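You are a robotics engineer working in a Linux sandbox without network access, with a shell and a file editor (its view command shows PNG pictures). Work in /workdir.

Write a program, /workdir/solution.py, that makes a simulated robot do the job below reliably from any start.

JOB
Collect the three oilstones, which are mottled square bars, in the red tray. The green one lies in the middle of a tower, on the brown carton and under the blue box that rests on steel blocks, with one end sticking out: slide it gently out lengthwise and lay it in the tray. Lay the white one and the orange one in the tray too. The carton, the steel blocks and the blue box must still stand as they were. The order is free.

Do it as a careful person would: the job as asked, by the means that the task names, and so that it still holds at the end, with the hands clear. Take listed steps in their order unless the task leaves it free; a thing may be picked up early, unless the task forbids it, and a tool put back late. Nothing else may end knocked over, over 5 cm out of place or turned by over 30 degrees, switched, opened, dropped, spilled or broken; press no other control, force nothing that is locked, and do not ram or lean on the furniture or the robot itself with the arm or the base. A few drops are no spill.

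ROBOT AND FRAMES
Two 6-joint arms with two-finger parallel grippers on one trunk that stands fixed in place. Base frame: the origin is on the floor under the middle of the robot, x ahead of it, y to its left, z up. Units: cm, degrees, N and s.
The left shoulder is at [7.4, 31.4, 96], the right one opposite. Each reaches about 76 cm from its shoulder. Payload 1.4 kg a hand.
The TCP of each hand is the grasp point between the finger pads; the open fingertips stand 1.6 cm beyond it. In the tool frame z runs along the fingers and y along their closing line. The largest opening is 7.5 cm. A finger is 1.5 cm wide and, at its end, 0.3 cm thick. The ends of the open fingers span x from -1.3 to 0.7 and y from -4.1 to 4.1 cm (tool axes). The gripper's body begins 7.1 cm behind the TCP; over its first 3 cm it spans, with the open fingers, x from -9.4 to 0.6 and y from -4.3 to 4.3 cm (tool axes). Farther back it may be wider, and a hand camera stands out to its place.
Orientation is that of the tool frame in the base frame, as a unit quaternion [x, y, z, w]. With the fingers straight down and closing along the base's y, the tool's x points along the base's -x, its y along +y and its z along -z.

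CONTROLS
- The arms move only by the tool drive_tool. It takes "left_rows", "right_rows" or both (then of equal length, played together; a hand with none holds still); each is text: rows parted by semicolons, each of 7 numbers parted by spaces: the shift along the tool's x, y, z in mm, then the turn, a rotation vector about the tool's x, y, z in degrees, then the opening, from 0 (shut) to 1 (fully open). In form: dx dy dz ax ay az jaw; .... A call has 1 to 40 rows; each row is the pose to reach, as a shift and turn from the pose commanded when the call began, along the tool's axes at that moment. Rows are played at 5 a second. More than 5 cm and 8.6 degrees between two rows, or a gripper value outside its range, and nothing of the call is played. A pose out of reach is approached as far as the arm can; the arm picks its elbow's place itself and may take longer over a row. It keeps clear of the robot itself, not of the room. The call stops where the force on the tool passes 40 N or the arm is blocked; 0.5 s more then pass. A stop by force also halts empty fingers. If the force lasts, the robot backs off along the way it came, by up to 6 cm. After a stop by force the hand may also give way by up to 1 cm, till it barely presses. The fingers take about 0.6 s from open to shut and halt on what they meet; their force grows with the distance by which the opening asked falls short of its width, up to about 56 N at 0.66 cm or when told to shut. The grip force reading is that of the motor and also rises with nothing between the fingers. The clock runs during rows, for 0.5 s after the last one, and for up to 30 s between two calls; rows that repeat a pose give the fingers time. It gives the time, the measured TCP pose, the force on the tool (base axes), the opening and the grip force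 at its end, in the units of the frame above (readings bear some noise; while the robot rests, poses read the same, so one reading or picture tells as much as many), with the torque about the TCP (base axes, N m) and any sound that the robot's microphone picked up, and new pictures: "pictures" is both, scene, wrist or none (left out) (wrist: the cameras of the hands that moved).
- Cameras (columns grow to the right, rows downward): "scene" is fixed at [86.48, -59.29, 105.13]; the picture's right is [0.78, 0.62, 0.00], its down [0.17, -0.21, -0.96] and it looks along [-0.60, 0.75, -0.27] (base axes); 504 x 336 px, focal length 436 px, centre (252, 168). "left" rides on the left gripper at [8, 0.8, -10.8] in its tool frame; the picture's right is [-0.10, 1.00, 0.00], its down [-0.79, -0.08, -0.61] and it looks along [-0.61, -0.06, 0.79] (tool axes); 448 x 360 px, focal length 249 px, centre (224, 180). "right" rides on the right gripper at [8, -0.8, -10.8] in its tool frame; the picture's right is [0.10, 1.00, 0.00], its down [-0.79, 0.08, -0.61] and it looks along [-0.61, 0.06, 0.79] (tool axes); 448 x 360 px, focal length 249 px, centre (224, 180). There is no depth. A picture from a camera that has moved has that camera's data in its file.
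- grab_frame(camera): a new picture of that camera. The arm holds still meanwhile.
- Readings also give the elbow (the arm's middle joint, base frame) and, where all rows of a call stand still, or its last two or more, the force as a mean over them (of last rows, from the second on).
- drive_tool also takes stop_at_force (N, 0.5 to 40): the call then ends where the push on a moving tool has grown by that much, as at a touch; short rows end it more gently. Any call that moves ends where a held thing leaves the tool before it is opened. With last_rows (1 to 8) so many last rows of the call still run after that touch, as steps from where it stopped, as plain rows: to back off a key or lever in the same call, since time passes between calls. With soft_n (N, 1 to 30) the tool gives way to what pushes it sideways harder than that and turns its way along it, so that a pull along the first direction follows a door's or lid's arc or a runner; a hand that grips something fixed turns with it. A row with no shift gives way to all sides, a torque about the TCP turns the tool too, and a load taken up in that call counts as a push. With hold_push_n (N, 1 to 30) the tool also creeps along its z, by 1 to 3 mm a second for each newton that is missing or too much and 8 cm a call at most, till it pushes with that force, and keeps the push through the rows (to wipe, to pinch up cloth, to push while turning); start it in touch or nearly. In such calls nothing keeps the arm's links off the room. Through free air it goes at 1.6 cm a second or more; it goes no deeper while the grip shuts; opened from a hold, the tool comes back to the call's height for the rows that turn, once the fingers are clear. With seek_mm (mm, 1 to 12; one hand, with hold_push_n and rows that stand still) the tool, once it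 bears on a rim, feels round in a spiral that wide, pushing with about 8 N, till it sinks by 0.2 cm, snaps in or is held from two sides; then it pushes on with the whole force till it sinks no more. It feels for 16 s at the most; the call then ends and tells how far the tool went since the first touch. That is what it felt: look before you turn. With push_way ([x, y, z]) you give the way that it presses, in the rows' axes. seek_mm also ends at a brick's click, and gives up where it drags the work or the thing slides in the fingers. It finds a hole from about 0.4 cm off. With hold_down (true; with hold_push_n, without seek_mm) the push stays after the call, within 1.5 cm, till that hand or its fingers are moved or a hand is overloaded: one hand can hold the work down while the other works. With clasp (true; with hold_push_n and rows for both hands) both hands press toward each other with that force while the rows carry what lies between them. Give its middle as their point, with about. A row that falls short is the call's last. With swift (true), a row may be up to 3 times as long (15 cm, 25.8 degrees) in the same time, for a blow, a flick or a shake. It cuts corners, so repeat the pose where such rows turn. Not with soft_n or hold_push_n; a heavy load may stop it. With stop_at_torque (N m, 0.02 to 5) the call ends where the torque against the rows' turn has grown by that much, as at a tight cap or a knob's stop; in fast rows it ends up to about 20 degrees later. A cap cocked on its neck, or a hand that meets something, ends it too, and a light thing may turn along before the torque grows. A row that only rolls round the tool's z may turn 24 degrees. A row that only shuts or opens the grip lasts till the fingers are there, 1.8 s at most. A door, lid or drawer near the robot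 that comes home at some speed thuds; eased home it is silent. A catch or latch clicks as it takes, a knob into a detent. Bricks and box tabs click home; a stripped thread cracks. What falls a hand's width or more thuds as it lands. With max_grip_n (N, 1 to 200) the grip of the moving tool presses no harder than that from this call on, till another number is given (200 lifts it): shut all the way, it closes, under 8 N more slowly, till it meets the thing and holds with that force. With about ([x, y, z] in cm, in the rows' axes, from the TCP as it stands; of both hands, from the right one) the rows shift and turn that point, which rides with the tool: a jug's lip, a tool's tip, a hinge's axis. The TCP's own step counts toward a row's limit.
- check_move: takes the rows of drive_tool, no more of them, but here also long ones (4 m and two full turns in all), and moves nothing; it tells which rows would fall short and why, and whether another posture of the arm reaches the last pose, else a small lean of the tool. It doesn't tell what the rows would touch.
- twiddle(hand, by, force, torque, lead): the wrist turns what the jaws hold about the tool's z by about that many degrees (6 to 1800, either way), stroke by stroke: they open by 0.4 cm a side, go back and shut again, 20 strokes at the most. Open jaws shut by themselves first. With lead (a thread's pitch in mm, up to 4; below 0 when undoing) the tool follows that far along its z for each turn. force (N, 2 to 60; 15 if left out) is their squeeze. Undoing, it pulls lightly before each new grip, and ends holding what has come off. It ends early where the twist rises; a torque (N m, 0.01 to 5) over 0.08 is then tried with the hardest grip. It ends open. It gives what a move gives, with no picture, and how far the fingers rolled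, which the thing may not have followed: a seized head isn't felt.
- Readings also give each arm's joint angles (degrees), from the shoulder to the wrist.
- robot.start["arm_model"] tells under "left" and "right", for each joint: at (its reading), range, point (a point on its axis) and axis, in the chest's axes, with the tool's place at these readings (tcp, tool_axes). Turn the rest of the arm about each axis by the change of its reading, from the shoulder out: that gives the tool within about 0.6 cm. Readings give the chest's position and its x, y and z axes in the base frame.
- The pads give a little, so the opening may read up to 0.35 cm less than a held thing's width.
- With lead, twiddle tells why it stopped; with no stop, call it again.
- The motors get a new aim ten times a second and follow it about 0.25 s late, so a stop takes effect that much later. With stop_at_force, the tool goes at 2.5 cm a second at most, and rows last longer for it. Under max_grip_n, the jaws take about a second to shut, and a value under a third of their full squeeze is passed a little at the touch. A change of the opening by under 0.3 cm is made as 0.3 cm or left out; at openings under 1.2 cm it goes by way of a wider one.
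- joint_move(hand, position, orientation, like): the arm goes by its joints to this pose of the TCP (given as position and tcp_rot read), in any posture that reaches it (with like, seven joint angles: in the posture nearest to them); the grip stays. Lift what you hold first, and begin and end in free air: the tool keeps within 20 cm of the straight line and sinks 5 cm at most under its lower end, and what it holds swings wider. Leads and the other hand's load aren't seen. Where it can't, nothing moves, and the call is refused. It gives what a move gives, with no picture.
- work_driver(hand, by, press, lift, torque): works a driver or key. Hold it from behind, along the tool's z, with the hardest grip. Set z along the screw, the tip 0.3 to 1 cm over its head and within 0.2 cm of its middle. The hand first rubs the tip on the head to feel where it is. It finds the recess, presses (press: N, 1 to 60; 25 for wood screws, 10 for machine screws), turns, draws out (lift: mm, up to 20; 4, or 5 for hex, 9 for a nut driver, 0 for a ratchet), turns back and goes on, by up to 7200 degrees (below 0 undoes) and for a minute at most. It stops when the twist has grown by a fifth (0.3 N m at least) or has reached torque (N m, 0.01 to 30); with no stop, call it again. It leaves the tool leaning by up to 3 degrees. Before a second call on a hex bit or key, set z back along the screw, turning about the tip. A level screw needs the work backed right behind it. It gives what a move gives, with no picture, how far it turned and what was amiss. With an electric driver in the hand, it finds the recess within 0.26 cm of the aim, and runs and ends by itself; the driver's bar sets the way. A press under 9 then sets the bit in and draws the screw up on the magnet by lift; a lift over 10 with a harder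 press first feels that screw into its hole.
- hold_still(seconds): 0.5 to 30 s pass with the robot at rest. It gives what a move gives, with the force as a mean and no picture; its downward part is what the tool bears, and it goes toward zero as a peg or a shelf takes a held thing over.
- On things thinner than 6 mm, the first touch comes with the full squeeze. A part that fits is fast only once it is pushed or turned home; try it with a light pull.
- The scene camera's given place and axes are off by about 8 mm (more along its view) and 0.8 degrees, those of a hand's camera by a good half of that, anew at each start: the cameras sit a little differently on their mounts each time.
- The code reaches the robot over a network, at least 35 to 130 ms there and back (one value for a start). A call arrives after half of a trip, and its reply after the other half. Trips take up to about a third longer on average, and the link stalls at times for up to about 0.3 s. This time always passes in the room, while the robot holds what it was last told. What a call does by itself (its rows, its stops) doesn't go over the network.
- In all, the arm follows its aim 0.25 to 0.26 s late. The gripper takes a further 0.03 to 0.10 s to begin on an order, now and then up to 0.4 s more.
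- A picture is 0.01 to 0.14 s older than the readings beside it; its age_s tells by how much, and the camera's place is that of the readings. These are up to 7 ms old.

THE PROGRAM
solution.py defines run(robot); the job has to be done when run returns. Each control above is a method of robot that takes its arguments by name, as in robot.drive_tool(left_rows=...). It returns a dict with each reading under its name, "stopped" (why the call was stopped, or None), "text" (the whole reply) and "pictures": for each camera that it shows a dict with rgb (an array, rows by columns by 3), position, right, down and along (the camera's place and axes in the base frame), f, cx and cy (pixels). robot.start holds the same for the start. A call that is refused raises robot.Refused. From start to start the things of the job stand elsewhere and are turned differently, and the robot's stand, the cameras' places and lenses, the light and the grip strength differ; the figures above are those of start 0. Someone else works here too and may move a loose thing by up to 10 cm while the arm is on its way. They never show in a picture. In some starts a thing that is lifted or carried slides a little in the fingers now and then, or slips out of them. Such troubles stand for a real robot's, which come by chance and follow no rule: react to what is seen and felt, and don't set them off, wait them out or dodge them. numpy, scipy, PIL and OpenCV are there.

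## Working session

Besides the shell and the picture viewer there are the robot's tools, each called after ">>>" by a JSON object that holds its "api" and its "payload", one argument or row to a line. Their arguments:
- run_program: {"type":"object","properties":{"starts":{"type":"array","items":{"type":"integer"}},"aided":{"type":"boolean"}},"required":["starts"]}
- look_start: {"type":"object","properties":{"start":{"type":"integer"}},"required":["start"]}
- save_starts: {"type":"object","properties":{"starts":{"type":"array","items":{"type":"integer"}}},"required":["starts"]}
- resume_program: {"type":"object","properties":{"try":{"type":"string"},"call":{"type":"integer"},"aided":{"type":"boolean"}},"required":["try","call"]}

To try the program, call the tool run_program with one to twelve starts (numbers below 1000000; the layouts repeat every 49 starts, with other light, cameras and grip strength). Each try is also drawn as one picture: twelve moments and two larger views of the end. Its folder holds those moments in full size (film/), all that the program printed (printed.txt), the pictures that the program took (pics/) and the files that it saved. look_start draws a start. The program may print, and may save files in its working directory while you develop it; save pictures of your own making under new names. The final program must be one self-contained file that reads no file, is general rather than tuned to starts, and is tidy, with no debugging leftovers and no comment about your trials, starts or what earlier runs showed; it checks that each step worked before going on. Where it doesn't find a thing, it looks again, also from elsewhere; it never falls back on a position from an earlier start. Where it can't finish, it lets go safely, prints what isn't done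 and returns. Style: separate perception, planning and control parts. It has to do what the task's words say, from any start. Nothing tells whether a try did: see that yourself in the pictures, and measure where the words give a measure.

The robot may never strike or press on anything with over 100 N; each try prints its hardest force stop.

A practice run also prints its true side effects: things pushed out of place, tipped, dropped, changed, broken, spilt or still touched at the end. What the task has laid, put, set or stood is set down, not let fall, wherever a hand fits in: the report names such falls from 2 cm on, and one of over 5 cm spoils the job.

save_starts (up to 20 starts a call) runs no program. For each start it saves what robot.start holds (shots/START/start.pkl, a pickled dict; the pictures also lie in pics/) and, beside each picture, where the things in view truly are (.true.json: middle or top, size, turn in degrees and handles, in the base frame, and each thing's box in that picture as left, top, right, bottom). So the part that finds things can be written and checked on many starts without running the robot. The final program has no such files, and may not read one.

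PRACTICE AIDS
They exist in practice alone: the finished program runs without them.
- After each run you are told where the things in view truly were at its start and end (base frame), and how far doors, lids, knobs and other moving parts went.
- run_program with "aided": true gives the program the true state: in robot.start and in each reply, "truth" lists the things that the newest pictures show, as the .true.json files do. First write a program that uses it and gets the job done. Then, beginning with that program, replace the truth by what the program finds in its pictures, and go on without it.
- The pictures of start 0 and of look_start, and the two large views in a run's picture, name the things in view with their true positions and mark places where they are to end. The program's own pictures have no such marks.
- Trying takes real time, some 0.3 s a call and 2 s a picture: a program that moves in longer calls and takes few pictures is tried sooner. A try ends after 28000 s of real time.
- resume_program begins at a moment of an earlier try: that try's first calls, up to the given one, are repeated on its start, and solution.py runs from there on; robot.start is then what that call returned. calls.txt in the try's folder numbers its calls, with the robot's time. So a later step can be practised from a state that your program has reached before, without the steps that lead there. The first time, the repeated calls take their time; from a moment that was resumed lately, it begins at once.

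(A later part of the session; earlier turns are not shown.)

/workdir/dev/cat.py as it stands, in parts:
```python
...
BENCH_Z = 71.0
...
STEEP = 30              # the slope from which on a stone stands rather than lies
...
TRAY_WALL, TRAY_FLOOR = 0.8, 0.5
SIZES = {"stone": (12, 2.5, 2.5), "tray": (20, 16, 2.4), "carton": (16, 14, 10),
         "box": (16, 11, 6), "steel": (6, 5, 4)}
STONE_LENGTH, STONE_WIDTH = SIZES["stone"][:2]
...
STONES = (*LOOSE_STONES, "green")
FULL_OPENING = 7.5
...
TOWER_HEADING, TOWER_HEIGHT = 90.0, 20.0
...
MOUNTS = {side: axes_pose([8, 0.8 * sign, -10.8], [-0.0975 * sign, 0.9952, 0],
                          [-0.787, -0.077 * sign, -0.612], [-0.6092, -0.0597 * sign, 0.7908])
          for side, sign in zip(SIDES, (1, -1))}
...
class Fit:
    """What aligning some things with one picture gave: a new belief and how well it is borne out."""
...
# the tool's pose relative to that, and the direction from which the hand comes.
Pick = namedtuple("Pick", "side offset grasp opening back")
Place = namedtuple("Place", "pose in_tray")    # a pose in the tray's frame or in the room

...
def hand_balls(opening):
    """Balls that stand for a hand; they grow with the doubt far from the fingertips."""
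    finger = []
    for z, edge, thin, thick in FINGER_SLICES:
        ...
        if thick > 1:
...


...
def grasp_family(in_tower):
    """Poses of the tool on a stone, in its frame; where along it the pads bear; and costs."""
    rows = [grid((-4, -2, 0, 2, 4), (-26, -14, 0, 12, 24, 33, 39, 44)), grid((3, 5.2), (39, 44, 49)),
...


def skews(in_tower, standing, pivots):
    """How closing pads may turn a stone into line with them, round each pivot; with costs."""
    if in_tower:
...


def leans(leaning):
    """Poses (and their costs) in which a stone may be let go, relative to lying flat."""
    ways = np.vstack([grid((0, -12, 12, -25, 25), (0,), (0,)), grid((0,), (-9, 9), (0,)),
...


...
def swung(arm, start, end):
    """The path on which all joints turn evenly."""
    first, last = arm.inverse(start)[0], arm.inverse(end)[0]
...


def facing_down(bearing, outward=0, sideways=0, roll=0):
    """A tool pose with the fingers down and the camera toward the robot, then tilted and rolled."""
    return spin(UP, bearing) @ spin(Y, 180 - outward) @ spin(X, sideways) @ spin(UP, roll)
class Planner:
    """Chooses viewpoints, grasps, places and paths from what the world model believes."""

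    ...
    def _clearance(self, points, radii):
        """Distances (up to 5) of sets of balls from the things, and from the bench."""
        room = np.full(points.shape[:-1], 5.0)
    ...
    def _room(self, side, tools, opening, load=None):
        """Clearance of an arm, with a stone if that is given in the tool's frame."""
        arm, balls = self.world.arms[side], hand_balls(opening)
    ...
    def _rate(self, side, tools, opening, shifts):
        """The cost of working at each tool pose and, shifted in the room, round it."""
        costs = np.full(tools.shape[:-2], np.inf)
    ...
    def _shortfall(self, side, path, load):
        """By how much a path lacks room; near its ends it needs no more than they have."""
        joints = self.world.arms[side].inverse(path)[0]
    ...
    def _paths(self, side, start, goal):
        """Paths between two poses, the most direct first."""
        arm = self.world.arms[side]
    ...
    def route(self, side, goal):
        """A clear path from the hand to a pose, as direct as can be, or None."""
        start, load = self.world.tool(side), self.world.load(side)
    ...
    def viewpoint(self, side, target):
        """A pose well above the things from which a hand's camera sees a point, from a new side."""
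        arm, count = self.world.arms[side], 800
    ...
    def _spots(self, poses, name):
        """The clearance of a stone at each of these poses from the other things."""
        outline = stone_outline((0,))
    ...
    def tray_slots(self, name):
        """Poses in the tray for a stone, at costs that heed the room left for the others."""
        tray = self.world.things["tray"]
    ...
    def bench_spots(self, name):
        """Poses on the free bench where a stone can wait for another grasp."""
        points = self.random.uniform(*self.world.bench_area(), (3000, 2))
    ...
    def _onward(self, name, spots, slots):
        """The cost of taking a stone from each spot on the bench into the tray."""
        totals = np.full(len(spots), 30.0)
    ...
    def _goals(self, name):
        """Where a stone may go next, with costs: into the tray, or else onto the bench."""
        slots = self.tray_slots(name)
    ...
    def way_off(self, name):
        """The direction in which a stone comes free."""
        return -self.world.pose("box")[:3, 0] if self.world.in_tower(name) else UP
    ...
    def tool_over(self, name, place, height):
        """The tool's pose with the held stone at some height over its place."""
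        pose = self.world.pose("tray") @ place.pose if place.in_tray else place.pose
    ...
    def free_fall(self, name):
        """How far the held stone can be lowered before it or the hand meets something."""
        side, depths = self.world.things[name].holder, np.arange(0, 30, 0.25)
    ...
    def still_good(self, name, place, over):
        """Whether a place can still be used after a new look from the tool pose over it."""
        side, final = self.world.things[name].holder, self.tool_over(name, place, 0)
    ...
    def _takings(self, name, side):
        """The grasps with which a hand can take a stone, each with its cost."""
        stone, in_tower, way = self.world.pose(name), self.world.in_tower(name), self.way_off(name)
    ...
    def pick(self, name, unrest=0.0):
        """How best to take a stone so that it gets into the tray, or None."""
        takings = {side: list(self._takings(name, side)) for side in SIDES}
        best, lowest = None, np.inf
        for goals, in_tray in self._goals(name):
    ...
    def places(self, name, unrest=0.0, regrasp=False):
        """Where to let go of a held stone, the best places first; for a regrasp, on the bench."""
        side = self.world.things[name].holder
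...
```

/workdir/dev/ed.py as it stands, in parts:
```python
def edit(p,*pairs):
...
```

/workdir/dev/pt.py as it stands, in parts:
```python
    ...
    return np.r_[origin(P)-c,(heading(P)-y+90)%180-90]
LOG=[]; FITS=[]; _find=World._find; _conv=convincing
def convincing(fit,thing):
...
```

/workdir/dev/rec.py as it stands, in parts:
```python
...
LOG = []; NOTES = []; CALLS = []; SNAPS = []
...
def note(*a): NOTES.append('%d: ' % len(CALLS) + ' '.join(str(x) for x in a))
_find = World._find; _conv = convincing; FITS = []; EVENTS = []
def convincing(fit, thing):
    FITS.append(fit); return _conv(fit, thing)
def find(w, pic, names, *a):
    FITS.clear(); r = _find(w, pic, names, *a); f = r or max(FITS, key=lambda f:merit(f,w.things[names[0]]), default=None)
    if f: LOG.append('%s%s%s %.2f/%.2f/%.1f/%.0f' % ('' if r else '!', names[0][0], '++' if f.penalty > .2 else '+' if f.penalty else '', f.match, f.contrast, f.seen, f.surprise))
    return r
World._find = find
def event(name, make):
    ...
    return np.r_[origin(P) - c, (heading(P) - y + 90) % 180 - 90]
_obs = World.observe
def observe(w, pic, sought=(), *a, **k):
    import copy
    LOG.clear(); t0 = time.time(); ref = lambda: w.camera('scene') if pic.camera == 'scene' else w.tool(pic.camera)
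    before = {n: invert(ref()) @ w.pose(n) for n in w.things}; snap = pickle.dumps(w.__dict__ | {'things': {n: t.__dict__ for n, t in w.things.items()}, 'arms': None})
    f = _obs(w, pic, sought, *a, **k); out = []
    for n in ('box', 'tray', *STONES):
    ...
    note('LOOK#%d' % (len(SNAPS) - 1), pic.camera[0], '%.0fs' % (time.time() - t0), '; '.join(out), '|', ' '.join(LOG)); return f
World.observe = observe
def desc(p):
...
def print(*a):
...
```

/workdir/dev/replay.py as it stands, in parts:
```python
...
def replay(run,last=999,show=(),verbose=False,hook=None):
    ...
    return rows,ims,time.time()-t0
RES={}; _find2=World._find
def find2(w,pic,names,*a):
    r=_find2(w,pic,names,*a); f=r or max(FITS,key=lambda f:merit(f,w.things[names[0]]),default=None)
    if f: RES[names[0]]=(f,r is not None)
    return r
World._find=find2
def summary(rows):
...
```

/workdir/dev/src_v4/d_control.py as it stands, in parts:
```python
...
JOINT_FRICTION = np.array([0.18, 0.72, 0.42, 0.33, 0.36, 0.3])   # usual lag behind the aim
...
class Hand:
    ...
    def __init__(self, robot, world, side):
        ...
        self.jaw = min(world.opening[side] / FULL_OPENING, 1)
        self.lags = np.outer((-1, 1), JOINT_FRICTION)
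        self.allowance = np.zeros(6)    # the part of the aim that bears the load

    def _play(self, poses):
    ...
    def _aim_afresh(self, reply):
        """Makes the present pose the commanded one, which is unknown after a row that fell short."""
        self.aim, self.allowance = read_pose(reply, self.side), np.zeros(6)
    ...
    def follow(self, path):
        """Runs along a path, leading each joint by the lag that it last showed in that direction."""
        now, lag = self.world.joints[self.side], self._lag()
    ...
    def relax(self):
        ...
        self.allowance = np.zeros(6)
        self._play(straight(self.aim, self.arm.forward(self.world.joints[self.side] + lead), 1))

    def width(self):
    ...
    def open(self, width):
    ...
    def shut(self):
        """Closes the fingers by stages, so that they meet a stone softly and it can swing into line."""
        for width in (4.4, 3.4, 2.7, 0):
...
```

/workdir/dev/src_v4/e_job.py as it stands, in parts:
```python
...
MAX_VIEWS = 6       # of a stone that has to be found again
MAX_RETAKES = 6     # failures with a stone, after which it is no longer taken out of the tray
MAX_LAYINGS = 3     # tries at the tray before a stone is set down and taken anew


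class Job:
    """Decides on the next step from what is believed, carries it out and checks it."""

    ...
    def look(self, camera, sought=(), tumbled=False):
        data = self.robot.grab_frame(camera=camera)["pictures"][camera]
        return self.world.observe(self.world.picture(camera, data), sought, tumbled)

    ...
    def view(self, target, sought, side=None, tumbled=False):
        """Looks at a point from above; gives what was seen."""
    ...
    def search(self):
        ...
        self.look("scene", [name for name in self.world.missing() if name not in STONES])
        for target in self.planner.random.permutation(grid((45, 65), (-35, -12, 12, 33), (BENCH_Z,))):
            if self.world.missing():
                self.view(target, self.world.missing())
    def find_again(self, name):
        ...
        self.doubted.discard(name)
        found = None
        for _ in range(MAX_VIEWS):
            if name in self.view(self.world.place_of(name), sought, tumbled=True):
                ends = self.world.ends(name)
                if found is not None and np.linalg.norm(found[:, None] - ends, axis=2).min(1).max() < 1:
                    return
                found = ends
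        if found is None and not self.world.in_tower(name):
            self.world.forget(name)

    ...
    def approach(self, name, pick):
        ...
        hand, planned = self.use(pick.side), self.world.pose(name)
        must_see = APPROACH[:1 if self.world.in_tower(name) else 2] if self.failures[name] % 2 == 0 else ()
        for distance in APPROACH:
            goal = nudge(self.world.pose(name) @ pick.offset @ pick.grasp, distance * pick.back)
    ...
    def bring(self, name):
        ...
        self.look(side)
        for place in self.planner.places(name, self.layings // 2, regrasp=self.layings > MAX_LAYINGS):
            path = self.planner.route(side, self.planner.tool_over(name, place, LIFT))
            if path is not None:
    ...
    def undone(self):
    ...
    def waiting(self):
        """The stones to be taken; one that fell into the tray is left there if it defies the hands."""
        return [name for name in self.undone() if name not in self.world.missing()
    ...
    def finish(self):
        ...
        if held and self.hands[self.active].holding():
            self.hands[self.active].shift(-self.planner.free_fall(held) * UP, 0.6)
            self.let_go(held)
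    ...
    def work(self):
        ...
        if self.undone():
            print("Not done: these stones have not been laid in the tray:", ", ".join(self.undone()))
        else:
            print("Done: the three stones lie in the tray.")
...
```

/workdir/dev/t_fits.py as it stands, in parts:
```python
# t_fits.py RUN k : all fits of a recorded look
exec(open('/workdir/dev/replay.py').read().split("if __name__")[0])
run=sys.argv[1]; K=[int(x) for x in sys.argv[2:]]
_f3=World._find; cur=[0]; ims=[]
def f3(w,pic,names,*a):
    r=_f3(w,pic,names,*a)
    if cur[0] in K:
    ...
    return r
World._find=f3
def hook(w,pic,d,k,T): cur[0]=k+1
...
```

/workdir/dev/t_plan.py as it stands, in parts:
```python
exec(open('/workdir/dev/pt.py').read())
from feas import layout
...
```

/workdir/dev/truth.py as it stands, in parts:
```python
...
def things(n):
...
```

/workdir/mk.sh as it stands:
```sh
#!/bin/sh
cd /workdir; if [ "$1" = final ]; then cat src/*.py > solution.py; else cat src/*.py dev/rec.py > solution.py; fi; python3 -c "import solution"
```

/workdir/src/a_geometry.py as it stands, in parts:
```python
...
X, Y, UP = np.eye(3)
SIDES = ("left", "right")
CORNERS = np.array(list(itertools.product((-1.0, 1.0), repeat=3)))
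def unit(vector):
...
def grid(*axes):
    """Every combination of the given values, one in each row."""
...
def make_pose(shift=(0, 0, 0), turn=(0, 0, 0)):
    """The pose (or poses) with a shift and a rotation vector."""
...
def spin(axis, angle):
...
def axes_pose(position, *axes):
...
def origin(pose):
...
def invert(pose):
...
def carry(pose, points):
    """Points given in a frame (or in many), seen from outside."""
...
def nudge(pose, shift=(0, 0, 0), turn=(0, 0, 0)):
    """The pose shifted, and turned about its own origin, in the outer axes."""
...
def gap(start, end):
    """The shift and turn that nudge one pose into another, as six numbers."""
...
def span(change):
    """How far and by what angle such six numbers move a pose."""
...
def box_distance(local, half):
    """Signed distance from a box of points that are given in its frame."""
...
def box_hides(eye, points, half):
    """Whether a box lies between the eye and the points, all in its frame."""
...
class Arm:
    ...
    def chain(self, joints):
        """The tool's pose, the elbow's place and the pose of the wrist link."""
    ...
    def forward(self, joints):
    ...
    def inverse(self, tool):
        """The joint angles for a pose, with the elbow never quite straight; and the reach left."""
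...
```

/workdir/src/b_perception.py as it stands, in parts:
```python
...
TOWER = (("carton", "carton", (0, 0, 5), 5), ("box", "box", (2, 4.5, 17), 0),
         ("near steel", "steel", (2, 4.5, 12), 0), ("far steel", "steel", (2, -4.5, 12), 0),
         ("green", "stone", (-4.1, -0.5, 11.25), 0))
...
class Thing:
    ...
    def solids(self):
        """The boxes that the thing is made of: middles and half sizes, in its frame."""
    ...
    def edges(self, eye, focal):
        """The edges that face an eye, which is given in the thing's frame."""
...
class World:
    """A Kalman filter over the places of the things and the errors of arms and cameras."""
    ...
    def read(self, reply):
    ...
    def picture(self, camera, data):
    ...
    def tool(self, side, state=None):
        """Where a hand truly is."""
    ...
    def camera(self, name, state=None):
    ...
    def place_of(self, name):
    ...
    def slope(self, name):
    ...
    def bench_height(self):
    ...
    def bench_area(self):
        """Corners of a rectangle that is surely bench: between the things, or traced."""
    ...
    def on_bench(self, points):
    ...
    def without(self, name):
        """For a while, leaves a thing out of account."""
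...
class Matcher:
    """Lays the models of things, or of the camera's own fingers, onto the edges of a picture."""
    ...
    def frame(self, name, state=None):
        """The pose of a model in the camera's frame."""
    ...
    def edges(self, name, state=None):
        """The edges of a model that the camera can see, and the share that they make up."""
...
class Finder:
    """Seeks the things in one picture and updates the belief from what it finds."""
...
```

```bash
cd /workdir && sed -i -e :a -e '/^\n*$/{$d;N;ba' -e '}' src/a_geometry.py && cat > src/c_planning.py <<'EOF'


# ==============================================================================
# Planning
# ==============================================================================

# A finger in slices along the tool's z: z, the x of its slanted edge, and its thickness
# at that edge and at its flat side.
FINGER_SLICES = ((1.5, -0.8, 0.3, 0.3), (0.7, -1.5, 0.3, 0.4), (-0.3, -2.3, 0.3, 0.55),
                 (-1.3, -3.1, 0.3, 0.8), (-2.3, -4.0, 0.4, 1.2), (-3.4, -5.0, 0.6, 1.65),
                 (-4.6, -6.9, 1.0, 2.1), (-5.9, -9.4, 2.0, 2.3))
FINGER_FLAT = 0.65
# Balls (x, y, z, radius) that stand for the gripper's rail, its body and its camera.
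BODY_BALLS = np.vstack([grid((-8.1, -5.8, -3.4, -1.1), (-3, 0, 3), (-8.5,), (1.7,)),
                        grid((0,), (-3.8, 3.8), (-7.6, -9.4), (0.6,)),
                        grid((-4.4,), (0,), (-11, -14.5, -18), (3.4,)),
                        [[8.7, 0, -11.7, 2.0], [5.5, 0, -11.5, 1.5], [2.5, 0, -11.5, 1.5]]])
ARM_RADIUS = 4.2
ROBOT_BEAM = (make_pose([2, 0, 80]), np.array([14.0, 50.0, 11.0]))
UNSURVEYED = (make_pose([60, 0, BENCH_Z]), np.array([35, 60, TOWER_HEIGHT]))
PARKED = {"left": (24, 45, 99), "right": (24, -45, 99)}
GAZE = unit(np.array([-0.34, 0.0, 0.94]))   # where a hand camera sees best, in tool axes
FLIPS = spin(UP, (0, 180))

TIP_GAP = 0.5           # of the fingertips above what the stone lies on
OPENINGS = (FULL_OPENING, 5.6, 4.4)     # with which the fingers may come up to a stone
RELEASE_OPENING = 3.3
APPROACH = (7, 3, 0)    # distances from a grasp at which the hand stops to look
LIFT = 5.5              # of a carried stone above its place
STONE_OFFSET = 6.1      # of the green stone's middle from that of the steel blocks, lengthwise
PULL = 9.4              # the least by which the green stone is drawn out
DRIFT = 1.6             # the most by which it then comes toward the robot, where reach runs out
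MIN_SLACK, MIN_ROOM, PATH_ROOM = 0.45, 0.2, 2.6
REGRASP_COST = 5.0
FAIR_PLAN, FAIR_PLACE = 17, 11          # costs under which no regrasp on the bench is considered

# How a stone is taken: the pose that it will have between the pads, relative to how it lies,
# the tool's pose relative to that, and the direction from which the hand comes.
Pick = namedtuple("Pick", "side offset grasp opening back")
Place = namedtuple("Place", "pose in_tray")    # a pose in the tray's frame or in the room


@lru_cache
def hand_balls(opening):
    """Balls that stand for a hand; they grow with the doubt far from the fingertips."""
    finger = []
    for z, edge, thin, thick in FINGER_SLICES:
        count = round((FINGER_FLAT - edge) / (1.1 + 0.4 * thick)) + 1
        ends = [[x, (opening + t) / 2, z, 0.55 * t]
                for x, t in ((FINGER_FLAT - 0.55 * thick, thick), (edge + 0.5 * thin, thin))]
        finger.append(np.linspace(*ends, count))
        if thick > 1:
            finger.append([[FINGER_FLAT - 0.4, opening / 2 + thick - 0.3, z, 0.4]])
    balls = np.vstack([*finger, np.vstack(finger) * [1, -1, 1, 1], BODY_BALLS])
    balls[:, 3] += 0.04 * np.maximum(np.hypot(balls[:, 0], balls[:, 2]) - 3, 0)
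    return balls


def stone_outline(heights):
    half = STONE_WIDTH / 2
    return grid(np.linspace(-0.5, 0.5, 9) * STONE_LENGTH, (-half, half), heights)


@lru_cache
def grasp_family(in_tower):
    """Poses of the tool on a stone, in its frame; where along it the pads bear; and costs."""
    rows = [grid((-4, -2, 0, 2, 4), (-26, -14, 0, 12, 24, 33, 39, 44)),
            grid((3, 5.2), (39, 44, 49)), grid((-5.15,), (-26, -18, -10, 0))]
    if in_tower:
        rows.append(grid((-4.9, -5.2, -5.4, -5.6, -5.8), (-22, -17, -13, -10, -7, -4, -1, 3)))
    along, tilt = np.vstack(rows).T
    turned, balls = spin(Y, tilt) @ spin(X, 180), hand_balls(STONE_WIDTH)
    lowest = (carry(turned, balls[:, :3])[..., 2] - balls[:, 3]).min(-1)
    grasps = nudge(turned, np.c_[along, 0 * along, TIP_GAP - STONE_WIDTH / 2 - lowest])
    pad = grid(np.arange(-2.95, FINGER_FLAT, 0.1), (0,), np.arange(-1.3, 1.6, 0.1))
    pad = carry(grasps, pad[pad[:, 0] > 0.8 * pad[:, 2] - 2.0])
    touching = box_distance(pad, np.array(SIZES["stone"]) / 2) < 0
    middle = (pad[..., 0] * touching).sum(-1) / touching.sum(-1)
    area = 0.01 * touching.sum(-1)
    cost = 0.15 * np.abs(middle) + 4 / np.maximum(area - 1, 0.01) + (tilt / 38) ** 2
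    return grasps, middle, cost


def skews(in_tower, standing, pivots):
    """How closing pads may turn a stone into line with them, round each pivot; with costs."""
    if in_tower:
        rolls, turns = (0, -8, 8, -82, 82, -90, 90), (0,)
    elif standing:
        rolls, turns = np.arange(0, 360, 18), (0,)
    else:
        rolls, turns = (0, -11, 11, -20, 20), (0, -16, 16, -30, 30, -42, 42)
    roll, turn, flip = grid(rolls, turns, (0, 180)).T[..., None]
    size = np.abs(roll[..., None])
    if in_tower:
        shifts = np.where(size > 45, 0.35 * UP, 0.25 * Y)
    else:
        shifts = np.zeros(3) if standing else 0.035 * size * UP
    centres = make_pose(np.outer(pivots, X))
    offsets = spin(UP, flip) @ centres @ spin(UP, turn) @ spin(X, roll) @ invert(centres)
    both_bear = np.abs(pivots) + STONE_WIDTH / 2 * np.tan(np.radians(np.abs(turn))) < 5.6
    costs = 0.16 * np.abs((roll + 45) % 90 - 45) + 0.08 * np.abs(turn)
    return nudge(offsets, shifts), np.where(both_bear, costs, np.inf)


def leans(leaning):
    """Poses (and their costs) in which a stone may be let go, relative to lying flat."""
    ways = np.vstack([grid((0, -12, 12, -25, 25), (0,), (0,)), grid((0,), (-9, 9), (0,)),
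                      grid((0, -15, 15), (0,), (0.9,))])[:None if leaning else 1]
    poses = make_pose(turn=ways * (1 - UP))
    lowest = carry(poses, CORNERS * np.array(SIZES["stone"]) / 2)[..., 2].min(-1)
    poses = nudge(poses, np.outer(ways[:, 2] - lowest - STONE_WIDTH / 2, UP))
    return (FLIPS[:, None] @ poses).reshape(-1, 4, 4), np.tile(np.abs(ways) @ [0.14, 0.35, 3], 2)


def reach_cost(slack):
    return 2.5 / (np.abs(slack) + 0.3)


def straight(start, end, step=2.5, turn=5.5):
    """The path on which the tool shifts and turns evenly."""
    change = gap(start, end)
    count = int(max(np.divide(span(change), (step, turn)))) + 1
    return nudge(start, *np.split(np.outer(np.arange(1, count + 1) / count, change), 2, -1))


def swung(arm, start, end):
    """The path on which all joints turn evenly."""
    first, last = arm.inverse(start)[0], arm.inverse(end)[0]
    fine = arm.forward(np.linspace(first, last, 13))
    lengths, angles = span(gap(fine[:-1], fine[1:]))
    count = int(12 * max(lengths.max() / 2.5, angles.max() / 5.5)) + 1
    return arm.forward(np.linspace(first, last, count + 1)[1:])


def facing_down(bearing, outward=0, sideways=0, roll=0):
    """A tool pose with the fingers down and the camera toward the robot, then tilted and rolled."""
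    return spin(UP, bearing) @ spin(Y, 180 - outward) @ spin(X, sideways) @ spin(UP, roll)


class Planner:
    """Chooses viewpoints, grasps, places and paths from what the world model believes."""

    def __init__(self, world):
        self.world = world
        self.grasps, _, self.grasp_costs = grasp_family(False)
        self.random = np.random.default_rng(1)
        self.eyes = []      # the places and directions of the views so far

    # ---- reach and room

    def _obstacles(self):
        boxes = [ROBOT_BEAM] if self.world.things["carton"].known else [ROBOT_BEAM, UNSURVEYED]
        for name, thing in self.world.things.items():
            if thing.known and not thing.holder:
                pose = self.world.pose(name)
                boxes += [(pose @ make_pose(middle), half) for middle, half in thing.solids()]
        return boxes

    def _clearance(self, points, radii):
        """Distances (up to 5) of sets of balls from the things, and from the bench."""
        room = np.full(points.shape[:-1], 5.0)
        for pose, half in self._obstacles():
            bounds = np.abs(pose[:3, :3]) @ half + 5 + radii[:, None]
            near = (np.abs(points - origin(pose)) < bounds).all(-1)
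            distance = box_distance(carry(invert(pose), points[near]), half)
            room[near] = np.minimum(room[near], distance - np.broadcast_to(radii, near.shape)[near])
        return room.min(-1), (points[..., 2] - radii).min(-1) - self.world.bench_height()

    def _room(self, side, tools, opening, load=None):
        """Clearance of an arm, with a stone if that is given in the tool's frame."""
        arm, balls = self.world.arms[side], hand_balls(opening)
        if load is not None:
            corners = carry(load, stone_outline((-STONE_WIDTH / 2, STONE_WIDTH / 2)))
            balls = np.vstack([balls, np.c_[corners, np.zeros(len(corners))]])
        _, elbow, link = arm.chain(arm.inverse(tools)[0])
        wrist = carry(link, np.array([[0, 0, 0], [arm.LINK, 0, 0], [arm.LINK, 0, 4]]))
        fore = wrist[..., :1, :] + (elbow[..., None, :] - wrist[..., :1, :]) * [[0.25], [0.5]]
        points = np.concatenate([carry(tools, balls[:, :3]), wrist, fore], -2)
        return self._clearance(points, np.r_[balls[:, 3], np.full(5, ARM_RADIUS)])

    def _rate(self, side, tools, opening, shifts):
        """The cost of working at each tool pose and, shifted in the room, round it."""
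        costs = np.full(tools.shape[:-2], np.inf)
        good = self.world.slack(side, tools) > MIN_SLACK
        shifts = np.broadcast_to(shifts, good.shape + shifts.shape[-2:])
        poses = nudge(tools[good][:, None], shifts[good])
        slack = self.world.slack(side, poses).min(-1)
        room, height = self._room(side, poses[slack > MIN_SLACK], opening)
        good[good] = slack > MIN_SLACK
        room = np.where(height.min(-1) > 0.1, room.min(-1), 0)
        total = reach_cost(slack[slack > MIN_SLACK]) + 1 / np.clip(room, MIN_ROOM, 2)
        costs[good] = np.where(room > MIN_ROOM, total, np.inf)
        return costs

    # ---- paths and viewpoints

    def _shortfall(self, side, path, load):
        """By how much a path lacks room; near its ends it needs no more than they have."""
        jerk = np.abs(np.diff(self.world.arms[side].inverse(path)[0], axis=0)).max()
        if self.world.slack(side, path[1:]).min() < 0.1 or jerk > 14:
            return np.inf
        room = np.minimum(*self._room(side, path, self.world.opening[side], load))
        if room.min() < min(room[0], room[-1], 1.3) - 0.3:
            return np.inf
        lengths, angles = span(gap(path[:-1], path[1:]))
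        gone = np.r_[0, np.cumsum(np.maximum(lengths, 0.15 * angles))]
        needed = np.minimum(room[0] + 0.4 * gone, room[-1] + 0.4 * (gone[-1] - gone)) - 0.3
        astray = load is not None and not self.world.on_bench(origin(path @ load)).all()
        return (np.minimum(needed, PATH_ROOM) - room).max() + 0.6 * astray

    def _paths(self, side, start, goal):
        """Paths between two poses, the most direct first."""
        arm = self.world.arms[side]
        yield straight(start, goal)
        yield swung(arm, start, goal)
        for rise in (3, 7, 12):
            up, over = nudge(start, rise * UP), nudge(goal, rise * UP)
            if self.world.slack(side, np.array([up, over])).min() > MIN_SLACK:
                yield np.vstack([straight(start, up), swung(arm, up, over), straight(over, goal)])
        first, last = arm.inverse(start)[0], arm.inverse(goal)[0]
        shares, scatter = self.random.random((2, 400, 1))
        vias = first + (last - first) * shares + self.random.normal(size=(400, 6)) * 35 * scatter
        detours = np.linalg.norm(vias - first, axis=1) + np.linalg.norm(vias - last, axis=1)
        vias = arm.forward(vias[np.argsort(detours)])
        for via in vias[self.world.slack(side, vias) > MIN_SLACK]:
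            yield np.vstack([swung(arm, start, via), swung(arm, via, goal)])

    def route(self, side, goal):
        """A clear path from the hand to a pose, as direct as can be, or None."""
        start, load = self.world.tool(side), self.world.load(side)
        best, lowest = None, np.inf
        for number, path in enumerate(self._paths(side, start, goal)):
            shortfall = self._shortfall(side, np.vstack([start[None], path]), load)
            if shortfall < lowest - 0.1:
                best, lowest = path, shortfall
            if lowest < 0.05 + number / 200:
                break
        return best

    def _bearing(self, side, point):
        x, y, _ = point - self.world.arms[side].base
        return np.degrees(np.arctan2(y, x))

    def parked(self, side):
        return nudge(facing_down(self._bearing(side, PARKED[side])), PARKED[side])

    def viewpoint(self, side, target):
        """A pose well above the things from which a hand's camera sees a point, from a new side."""
        world, count = self.world, 800
        angles = self.random.uniform(-1, 1, (4, count)) * [[25], [45], [30], [100]]
        turned = facing_down(*(angles + [[self._bearing(side, target)], [20], [0], [0]]))
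        gaze = turned[:, :3, :3] @ GAZE
        distance = self.random.uniform(24, 55, count)
        eyes = target - gaze * distance[:, None]
        tools = nudge(turned, eyes - turned[:, :3, :3] @ origin(MOUNTS[side]))
        room, height = self._room(side, tools, FULL_OPENING)
        good = (world.slack(side, tools) > 2) & (room > 4) & (height > TOWER_HEIGHT + 1.5)
        if not good.any():
            return None
        costs = distance / 25 + 3 * gaze[:, 2]
        for eye, direction in self.eyes:
            apart = np.linalg.norm(eyes - eye, axis=1) / 12
            costs += np.exp(-apart - np.linalg.norm(gaze - direction, axis=1))
        for name in ("box", "carton"):
            if world.things[name].known:
                back, half = invert(world.pose(name)), world.things[name].half
                costs += 3 * box_hides(carry(back, eyes), carry(back, target[None]), half)
        best = np.where(good, costs, np.inf).argmin()
        self.eyes.append((eyes[best], gaze[best]))
        return tools[best]

    # ---- where a stone may be laid

    def _stone_room(self, name, poses):
        """The clearance of a stone at each of these poses from the other things."""
        outline = stone_outline((0,))
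        with self.world.without(name):
            return self._clearance(carry(poses, outline), np.zeros(len(outline)))[0]

    def _crowding(self, name, poses, costs, others):
        """How much a stone at each pose in the tray spoils the places for one or two others."""
        tools = poses[:, None] @ FLIPS[:, None, None] @ self.grasps
        slack = np.maximum(*(self.world.slack(side, tools).max(0) for side in SIDES))
        reach = np.where(slack > MIN_SLACK, self.grasp_costs + reach_cost(slack), 12).min(1)
        between = carry(invert(poses)[:, None] @ poses, stone_outline((0,))[::2] * X)
        apart = box_distance(between, self.world.things[name].half).min(-1) - STONE_WIDTH / 2
        apart = np.minimum(apart, apart.T)
        fits = np.where(apart > 0.7, np.exp(-2.5 / np.maximum(apart, 0.7)), 0)
        choices = fits * np.exp(-costs - reach)
        left = choices.sum(1) if others == 1 else (choices @ fits * choices).sum(1)
        return np.log((left.max() + 1e-20) / (left + 1e-20))

    def tray_slots(self, name):
        """Poses in the tray for a stone, at costs that heed the room left for the others."""
        half = self.world.things["tray"].half
        x, y, turn = grid(np.arange(-7, 7.1, 1), np.arange(-5, 5.1, 1), np.arange(-90, 90, 15)).T
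        z = np.full_like(x, TRAY_FLOOR - half[2] + STONE_WIDTH / 2)
        local = make_pose(np.c_[x, y, z], np.outer(turn, UP))
        extent = np.abs(carry(local, stone_outline((0,)))[..., :2])
        poses = self.world.pose("tray") @ local[(extent < half[:2] - TRAY_WALL).all((1, 2))]
        room = self._stone_room(name, poses)
        poses, costs = poses[room > 0.4], 1.2 / np.minimum(room[room > 0.4], 2.5)
        others = sum(not self.world.in_tray(other) for other in STONES if other != name)
        if others and len(poses):
            costs = costs + self._crowding(name, poses, costs, others)
        keep = np.argsort(costs)[:200]
        return poses[keep], costs[keep]

    def bench_spots(self, name):
        """Poses on the free bench where a stone can wait for another grasp."""
        points = self.random.uniform(*self.world.bench_area(), (3000, 2))
        points = points[np.linalg.norm(points - [6, 0], axis=1) < 66]
        points = np.c_[points, np.full(len(points), self.world.bench_height() + STONE_WIDTH / 2)]
        poses = make_pose(points, np.outer(self.random.uniform(-90, 90, len(points)), UP))
        room = self._stone_room(name, poses)
        borne = self.world.on_bench(carry(poses, grid((-3, 3), (-1, 1), (0,)))).all(-1)
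        good = borne & (room > 1.5)
        return poses[good][:300], 2 / room[good][:300]

    def _laying(self, name, side, grasps, poses, costs, leaning):
        """The poses of release, and the costs of laying a stone at each with each grasp."""
        tilts, tilt_costs = leans(leaning)
        poses = (poses[:, None] @ tilts).reshape(-1, 4, 4)
        with self.world.without(name):
            tools = poses[:, None] @ grasps
            rates = self._rate(side, tools, RELEASE_OPENING, np.outer((0, LIFT), UP))
        return poses, rates + np.add.outer(costs, tilt_costs).reshape(-1, 1)

    def _onward(self, name, spots, slots):
        """The cost of taking a stone from each spot on the bench into the tray."""
        totals = np.full(len(spots), 30.0)
        for side in SIDES:
            laying = self._laying(name, side, self.grasps, *slots, False)[1]
            costs = laying.min(0, initial=np.inf) + self.grasp_costs
            useful = np.argsort(costs)[:20]
            with self.world.without(name):
                tools = spots[:, None] @ FLIPS[:, None, None] @ self.grasps[useful]
                rates = self._rate(side, tools, OPENINGS[1], np.outer((0, LIFT), UP)).min(0)
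            totals = np.minimum(totals, (rates + costs[useful]).min(1))
        return totals + REGRASP_COST

    def _goals(self, name):
        """Where a stone may go next, with costs: into the tray, or else onto the bench."""
        slots = self.tray_slots(name)
        yield slots, True
        spots, costs = self.bench_spots(name)
        yield (spots, costs + self._onward(name, spots, slots)), False

    # ---- taking a stone

    def way_off(self, name):
        """The direction in which a stone comes free."""
        return -self.world.pose("box")[:3, 0] if self.world.in_tower(name) else UP

    def _takings(self, name, side):
        """The grasps with which a hand can take a stone, each with its cost."""
        stone, in_tower, way = self.world.pose(name), self.world.in_tower(name), self.way_off(name)
        grasps, pivots, grasp_costs = grasp_family(in_tower)
        standing = self.world.slope(name) > STEEP
        offsets, skew_costs = skews(in_tower, standing, pivots)
        if not in_tower and not standing:
            swept = self._stone_room(name, stone @ offsets)
            skew_costs[2:] += np.where(swept[2:] > 0.8, 0, np.inf)
        tools = stone @ offsets @ grasps
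        onward = np.outer((0, LIFT), UP)
        if in_tower:
            onward = np.outer((0, PULL / 2, PULL), way) - np.outer((0, 0, DRIFT), X)
        backs = [unit(share * way - (1 - share) * tools[..., :3, 2]) for share in (0, 0.5, 1)]
        costs = np.zeros((len(OPENINGS), len(backs)) + tools.shape[:2])
        for k, opening in enumerate(OPENINGS):
            costs[k] = self._rate(side, tools, opening, onward) + 2 / (opening - STONE_WIDTH - 0.5)
            good = np.isfinite(costs[k, 0])
            for m, back in enumerate(backs):
                shifts = back[good][:, None] * np.array([1.5, *APPROACH[:-1]])[:, None]
                costs[k, m][good] += 0.4 * self._rate(side, tools[good], opening, shifts) + 0.5 * m
        costs += skew_costs + grasp_costs
        for number, grasp in enumerate(grasps):
            k, m, skew = np.unravel_index(costs[..., number].argmin(), costs.shape[:3])
            if np.isfinite(costs[k, m, skew, number]):
                pick = Pick(side, offsets[skew, number], grasp, OPENINGS[k], backs[m][skew, number])
                yield costs[k, m, skew, number], pick

    def pick(self, name, unrest=0.0):
        """How best to take a stone so that it gets into the tray, or None.

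        With unrest, chance is added to the costs, so that a plan that failed gives way."""
        takings = {side: list(self._takings(name, side)) for side in SIDES}
        best, lowest = None, np.inf
        for goals, _ in self._goals(name):
            for side, options in takings.items():
                if options and len(goals[0]):
                    grasps = np.array([pick.grasp for _, pick in options])
                    costs = self._laying(name, side, grasps, *goals, len(options) < 12)[1].min(0)
                    costs += [cost + unrest * self.random.random() for cost, _ in options]
                    if costs.min() < lowest:
                        best, lowest = options[costs.argmin()][1], costs.min()
            if lowest < FAIR_PLAN:
                break
        return best

    def slide(self, name):
        """Poses of the green stone on its way out, clear of the blocks and just off the carton."""
        world = self.world
        way, stone, side = self.way_off(name), world.pose(name), world.things[name].holder
        middle = (world.place_of("near steel") + world.place_of("far steel")) / 2
        middle[2] = world.place_of("carton")[2] + (SIZES["carton"][2] + STONE_WIDTH) / 2 + 0.3
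        along = way * np.sign(way @ stone[:3, 0])
        across = unit(stone[:3, 1] - along * (along @ stone[:3, 1]))
        line = axes_pose(middle + STONE_OFFSET * way, along, across, np.cross(along, across))
        pulls = np.array([1, 2, 3, 4.5, 6, 7.7, PULL, PULL + 1.3, PULL + 2.6])
        poses = nudge(line, np.outer(pulls, way))
        slack = world.slack(side, poses @ invert(world.load(side)))
        drifts = np.clip(1 - slack, 0, np.interp(pulls, (PULL / 2, PULL), (0, DRIFT)))
        ahead = pulls > (origin(stone) - origin(line)) @ way + 0.4
        return nudge(poses, np.outer(-drifts, X))[ahead & ((pulls <= PULL) | (slack > 1.5))]

    # ---- laying it down

    def places(self, name, unrest=0.0, regrasp=False):
        """Where to let go of a held stone, the best places first; for a regrasp, on the bench."""
        side = self.world.things[name].holder
        grasp, options = invert(self.world.load(side))[None], []
        for goals, in_tray in self._goals(name):
            poses, costs = self._laying(name, side, grasp, *goals, True)
            poses = invert(self.world.pose("tray")) @ poses if in_tray else poses
            costs += unrest * self.random.random(costs.shape) + 50 * (regrasp and in_tray)
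            options += [(cost, Place(pose, in_tray))
                        for pose, (cost,) in zip(poses, costs) if cost < np.inf]
            options.sort(key=lambda option: option[0])
            if options and options[0][0] < FAIR_PLACE:
                break
        return [place for _, place in options[:8]]

    def tool_over(self, name, place, height):
        """The tool's pose with the held stone at some height over its place."""
        pose = self.world.pose("tray") @ place.pose if place.in_tray else place.pose
        return nudge(pose @ invert(self.world.load(self.world.things[name].holder)), height * UP)

    def still_good(self, name, place, over):
        """Whether a place can still be used after a new look from the tool pose over it."""
        side, final = self.world.things[name].holder, self.tool_over(name, place, 0)
        distance, angle = span(gap(over, nudge(final, LIFT * UP)))
        room = self._room(side, final, STONE_WIDTH, self.world.load(side))[0]
        return distance < 2.2 and angle < 14 and room > 0 and self.world.slack(side, final) > 0.15

    def depth_below(self, name):
        """How far the held stone can be lowered before it or the hand meets something."""
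        side, depths = self.world.things[name].holder, np.arange(0, 30, 0.25)
        tools = nudge(self.world.tool(side), np.outer(-depths, UP))
        room = np.minimum(*self._room(side, tools, STONE_WIDTH, self.world.load(side)))
        return depths[(room < 0.1).argmax()]
EOF
python3 - <<'EOF'
import os; os.chdir('/workdir')
exec(open('dev/ed.py').read())
edit('src/d_control.py',
('''        """Makes the present pose the commanded one, which is unknown after a row that fell short."""''',
 '''        """Makes the present pose the commanded one, which a row that fell short left unknown."""'''),
('''        """Runs along a path, leading each joint by the lag that it last showed in that direction."""''',
 '''        """Runs along a path, leading each joint by the lag that it last showed that way."""'''),
('''        """Closes the fingers by stages, so that they meet a stone softly and it can swing into line."""''',
 '''        """Closes the fingers by stages, so that they meet a stone softly and ease it into line."""'''),
('''        self._play(straight(self.aim, self.arm.forward(self.world.joints[self.side] + lead), 1))
''','''        self._play(straight(self.aim, self.arm.forward(self.world.joints[self.side] + lead), 1))
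'''),
('''        self.lags = np.outer((-1, 1), JOINT_FRICTION)
''','''        self.lags = np.outer((-1, 1), JOINT_FRICTION)   # of each joint, turning back and forth
'''),
('''        self.allowance = np.zeros(6)    # the part of the aim that bears the load
''','''        self.allowance = np.zeros(6)                    # the part of the aim that bears the load
'''))
edit('src/e_job.py',
('''        return self.world.observe(self.world.picture(camera, data), sought, tumbled)''',
 '''        return Finder(self.world, self.world.picture(camera, data)).observe(sought, tumbled)'''),
('''        for target in self.planner.random.permutation(grid((45, 65), (-35, -12, 12, 33), (BENCH_Z,))):
''','''        for target in self.planner.random.permutation(SEARCH_TARGETS):
'''),
('''MAX_LAYINGS = 3     # tries at the tray before a stone is set down and taken anew
''','''MAX_LAYINGS = 3     # tries at the tray before a stone is set down and taken anew
SEARCH_TARGETS = grid((45, 65), (-35, -12, 12, 33), (BENCH_Z,))
'''),
('''        found = None
        for _ in range(MAX_VIEWS):
            if name in self.view(self.world.place_of(name), sought, tumbled=True):
                ends = self.world.ends(name)
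                if found is not None and np.linalg.norm(found[:, None] - ends, axis=2).min(1).max() < 1:
                    return
                found = ends
        if found is None and not self.world.in_tower(name):
''','''        sightings = []
        for _ in range(MAX_VIEWS):
            if name in self.view(self.world.place_of(name), sought, tumbled=True):
                sightings.append(self.world.ends(name))
                if len(sightings) > 1 and same_ends(*sightings[-2:]):
                    return
        if not sightings and not self.world.in_tower(name):
'''),
('''class Job:
''','''def same_ends(first, second):
    """Whether two pairs of points agree within a centimetre, in either order."""
    return np.linalg.norm(first[:, None] - second, axis=2).min(1).max() < 1


class Job:
'''),
('''        must_see = APPROACH[:1 if self.world.in_tower(name) else 2] if self.failures[name] % 2 == 0 else ()
''','''        strict = self.failures[name] % 2 == 0
        must_see = APPROACH[:1 if self.world.in_tower(name) else 2] if strict else ()
'''),
('''        for place in self.planner.places(name, self.layings // 2, regrasp=self.layings > MAX_LAYINGS):
''','''        regrasp = self.layings > MAX_LAYINGS
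        for place in self.planner.places(name, unrest=self.layings // 2, regrasp=regrasp):
'''),
('''        """The stones to be taken; one that fell into the tray is left there if it defies the hands."""''',
 '''        """The stones to be taken; one that fell into the tray stays if it defies the hands."""'''),
('''self.planner.free_fall(held)''','''self.planner.depth_below(held)'''),
('''            print("Not done: these stones have not been laid in the tray:", ", ".join(self.undone()))
''','''            print("Not done: these stones are yet to be laid:", ", ".join(self.undone()))
'''))
# ---- dev tools
SHIM='''
World.observe = lambda w, pic, *a, **k: Finder(w, pic).observe(*a, **k)
World._frame = lambda w, pic, *a: Matcher(w, pic).frame(*a)
World._model_points = lambda w, pic, *a: Matcher(w, pic).edges(*a)
merit = Fit.merit; Planner.cost = 0
'''
s=open('dev/pt.py').read()
s=s[:s.index('LOG=[]; FITS=[]')]+SHIM+'''LOG=[]; FITS=[]; _find=Finder._find; _conv=Fit.convincing
def convincing(fit,thing):
    FITS.append(fit); return _conv(fit,thing)
Fit.convincing=convincing
def find(s,names,*a):
    w=s.world; FITS.clear(); r=_find(s,names,*a); f=r or max(FITS,key=lambda f:merit(f,w.things[names[0]]),default=None)
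    if f: LOG.append('%s%s%s %.2f/%.2f/%.1f/%.0f'%('' if r else '!',names[0][0],'++' if f.penalty > .2 else '+' if f.penalty else '',f.match,f.contrast,f.seen,f.surprise))
    return r
Finder._find=find
'''
open('dev/pt.py','w').write(s)
edit('dev/replay.py',('_find2=World._find','_find2=Finder._find'),('def find2(w,pic,names,*a):\n    r=_find2(w,pic,names,*a);','def find2(s,names,*a):\n    w=s.world; r=_find2(s,names,*a);'),('World._find=find2','Finder._find=find2'))
edit('dev/t_fits.py',('_f3=World._find','_f3=Finder._find'),('def f3(w,pic,names,*a):\n    r=_f3(w,pic,names,*a)','def f3(s,names,*a):\n    w,pic=s.world,s.picture; r=_f3(s,names,*a)'),('World._find=f3','Finder._find=f3'))
edit('dev/rec.py',('_find = World._find; _conv = convincing;','merit = Fit.merit; _find = Finder._find; _conv = Fit.convincing;'),
('def find(w, pic, names, *a):\n    FITS.clear(); r = _find(w, pic, names, *a);','Fit.convincing = convincing\ndef find(s, names, *a):\n    w = s.world; FITS.clear(); r = _find(s, names, *a);'),
('World._find = find','Finder._find = find'),('_obs = World.observe\ndef observe(w, pic, sought=(), *a, **k):\n    import copy','_obs = Finder.observe\ndef observe(s, sought=(), *a, **k):\n    w, pic = s.world, s.picture'),
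('f = _obs(w, pic, sought, *a, **k)','f = _obs(s, sought, *a, **k)'),('World.observe = observe','Finder.observe = observe'))
EOF
./mk.sh; awk 'length>100{print FILENAME": "FNR": "length}' src/*.py
export OMP_NUM_THREADS=1 OPENBLAS_NUM_THREADS=1; (TAG=a timeout 560 python3 dev/replay.py -v 017_start36 017_start47 > /tmp/new_a.txt 2>&1) & (sleep 3; timeout 560 python3 dev/t_plan.py 26 30 22 10 3 > /tmp/new_plan.txt 2>&1); wait; diff /tmp/ref_a.txt /tmp/new_a.txt | cut -c1-200 | head -20; cut -c1-250 /tmp/new_plan.txt
```

```text
73c73
< 017_start36 125s B36/44 n223 su1.1 MISS  (other 0) JUMP s24:1.5/179 g35:1.4/2 s54:0.9/5 s55:1.4/173 s61:1.1/9 ERR s54
---
> 017_start36 110s B36/44 n223 su1.1 MISS  (other 0) JUMP s24:1.5/179 g35:1.4/2 s54:0.9/5 s55:1.4/173 s61:1.1/9 ERR s54
79,107c79,107
< 5 r t d0.2/0.5 e(0.0 -0.3 0.0 1); f d0.2/0.4 e(-0.1 0.0 0.1 1); s d0.3/0.6 e(0.5 -0.2 0.1 2) | !c 0.40/0.00/0.2/0 t 0.69/0.89/1.0/1 f 0.72/0.62/0.8/0 s 0.64/0.53/0.5/3
< 6 r t d1.2/0.3 e(-0.0 0.3 -0.0 1); f d0.7/0.4 e(0.2 0.3 0.0 1); s d0.7/0.3 e(0.8 0.1 0.0 2) | !c 0.00/0.00/0.0/0 t+ 0.78/0.65/0.7/3 f 0.72/0.57/1.0/11 s 0.48/0.57/0.5/1
< 7 r c d0.7/0.2 e(-0.2 0.7 0.0 1); t d0.8/0.2 e(0.2 0.1 0.0 1); f d0.7/0.2 e(0.4 0.4 0.1 1); s d0.7/0.2 e(0.9 0.1 0.1 2) | c 0.70/0.29/0.3/2 t 0.50/0.58/0.4/5 f 0.70/0.58/1.0/1 s 0.70/0.19/0.5/1
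< 8 r c d0.3/0.2 e(-0.2 0.7 0.0 1); t d0.5/0.3 e(0.2 0.0 0.0 1); f d0.3/0.2 e(0.3 0.4 0.1 1); s d0.4/0.2 e(0.9 0.1 0.1 2) | c 0.70/0.00/0.2/4 t 0.53/0.38/0.3/6 f 0.71/0.54/1.0/1 s 0.77/0.12/0.3/3
< 9 r t d0.1/0.2 e(0.2 0.0 -0.0 2); f d0.1/0.1 e(0.3 0.4 0.0 1) | t 0.62/0.00/0.2/2 f 0.79/0.40/1.0/0
< 10 r c d0.1/0.5 e(0.0 0.7 0.1 1); t d0.4/0.5 e(0.4 -0.0 0.1 2); f d0.6/1.8 e(0.4 0.2 0.0 0); s d0.5/0.6 e(1.1 0.1 0.1 2) | c 0.73/0.37/0.5/1 t 0.74/0.72/0.8/2 f 0.67/0.68/1.0/2 s 0.81/0.55/0.4/1
< 11 r c d0.3/0.3 e(0.1 0.7 0.0 1); t d0.5/0.3 e(0.5 -0.1 -0.0 2); f d0.4/0.4 e(0.4 0.3 0.0 0) | c 0.63/0.51/0.7/1 t 0.58/0.86/0.7/4 f 0.78/0.67/1.0/0
< 12 r c d0.2/0.5 e(0.1 0.7 0.0 1); t d0.2/0.5 e(0.6 -0.1 -0.0 2); f d0.2/0.5 e(0.4 0.3 0.0 1); s d0.3/0.5 e(1.2 0.1 0.0 2) | c 0.73/0.44/0.6/0 t 0.68/0.88/1.0/1 f 0.76/0.56/1.0/0 s 0.80/0.45/0.6/1
< 13 r c d0.2/0.1 e(0.1 0.7 0.0 1); t d0.2/0.1 e(0.6 -0.1 -0.0 2); f d0.2/0.2 e(0.5 0.3 0.0 1); s d0.2/0.2 e(1.2 0.1 0.0 2) | c 0.70/0.30/0.3/1 t 0.53/0.58/0.4/0 f 0.71/0.51/1.0/0 s 0.72/0.17/0.4/0
< 14 r c d0.3/0.2 e(0.1 0.7 0.0 1); t d0.3/0.2 e(0.6 -0.1 -0.0 2); f d0.3/0.2 e(0.4 0.3 0.0 1); s d0.3/0.2 e(1.1 0.1 0.0 2) | c 0.74/0.00/0.2/3 t 0.57/0.41/0.3/3 f 0.73/0.56/1.0/2 s 0.84/0.07/0.2/0
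< 15 r t d0.2/0.2 e(0.6 -0.1 -0.0 2); f d0.2/0.2 e(0.5 0.3 0.0 1) | t 0.64/0.00/0.2/2 f 0.82/0.45/1.0/3
< 16 r c d0.2/0.3 e(0.1 0.7 0.0 1); t d0.1/0.3 e(0.6 -0.1 -0.0 2); f* d0.3/0.3 e(0.3 0.4 0.1 1) | c 0.75/0.00/0.3/3 t 0.62/0.00/0.2/0 f 0.86/0.40/0.3/1
< 17 r t d0.2/0.2 e(0.6 -0.1 -0.0 2); f* d0.0/0.1 e(0.8 -0.1 0.2 1); s d0.2/0.2 e(1.1 0.1 0.0 2) | t 0.67/0.59/0.5/2 f 0.91/0.21/0.3/0 s 0.81/-0.02/0.8/0
< 18 r t d0.2/0.2 e(0.5 -0.0 -0.1 2); f d0.3/0.2 e(0.8 0.0 0.1 1); s d0.2/0.2 e(1.1 0.1 -0.0 2) | t 0.68/0.73/0.6/3 f 0.83/0.60/0.9/1 s 0.81/0.02/0.8/0
< 19 r c d0.3/0.3 e(0.0 0.7 -0.0 1); t d0.1/0.3 e(0.6 -0.0 -0.1 2); f d0.1/0.3 e(0.8 0.0 0.1 1); s d0.1/0.4 e(1.1 0.2 -0.0 2) | c 0.40/0.21/0.4/1 t 0.56/0.89/1.0/1 f 0.87/0.68/1.0/0 s 0.62/0.54/0.7/0
26 ok  5s f:L s5.2 t49 r20 o6>T 0 | s:R s4.0 t44 g30>T 0 | g:L s-5.4 t-4 r-90>(50,6) 0 | g:R s5.2 t44>T 0
30 ok  6s f:R s3.0 t49>T 0 | s:R s3.0 t49>T 0 | g:L s-5.4 t-7 r-90>(52,12) 0 | g:R s2.0 t44>T 0
22 ok  6s f:L s5.2 t49>T 0 | s:R s5.2 t49>T 0 | g:L s-5.4 t-7 r-90>(50,18) 0 | g:R s5.2 t49>T 0
10 ok  8s f:L s5.2 t49>T 0 | s:R s5.2 t49>T 0 | g:L s-5.6 t-22 r-90>(46,7) 0 | g:R s5.2 t49>T 0
3 ok  7s f:L s2.0 t24>T 0 | s:R s0.0 t12>T 0 | g:L s-4.9 t-17>T 0
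```

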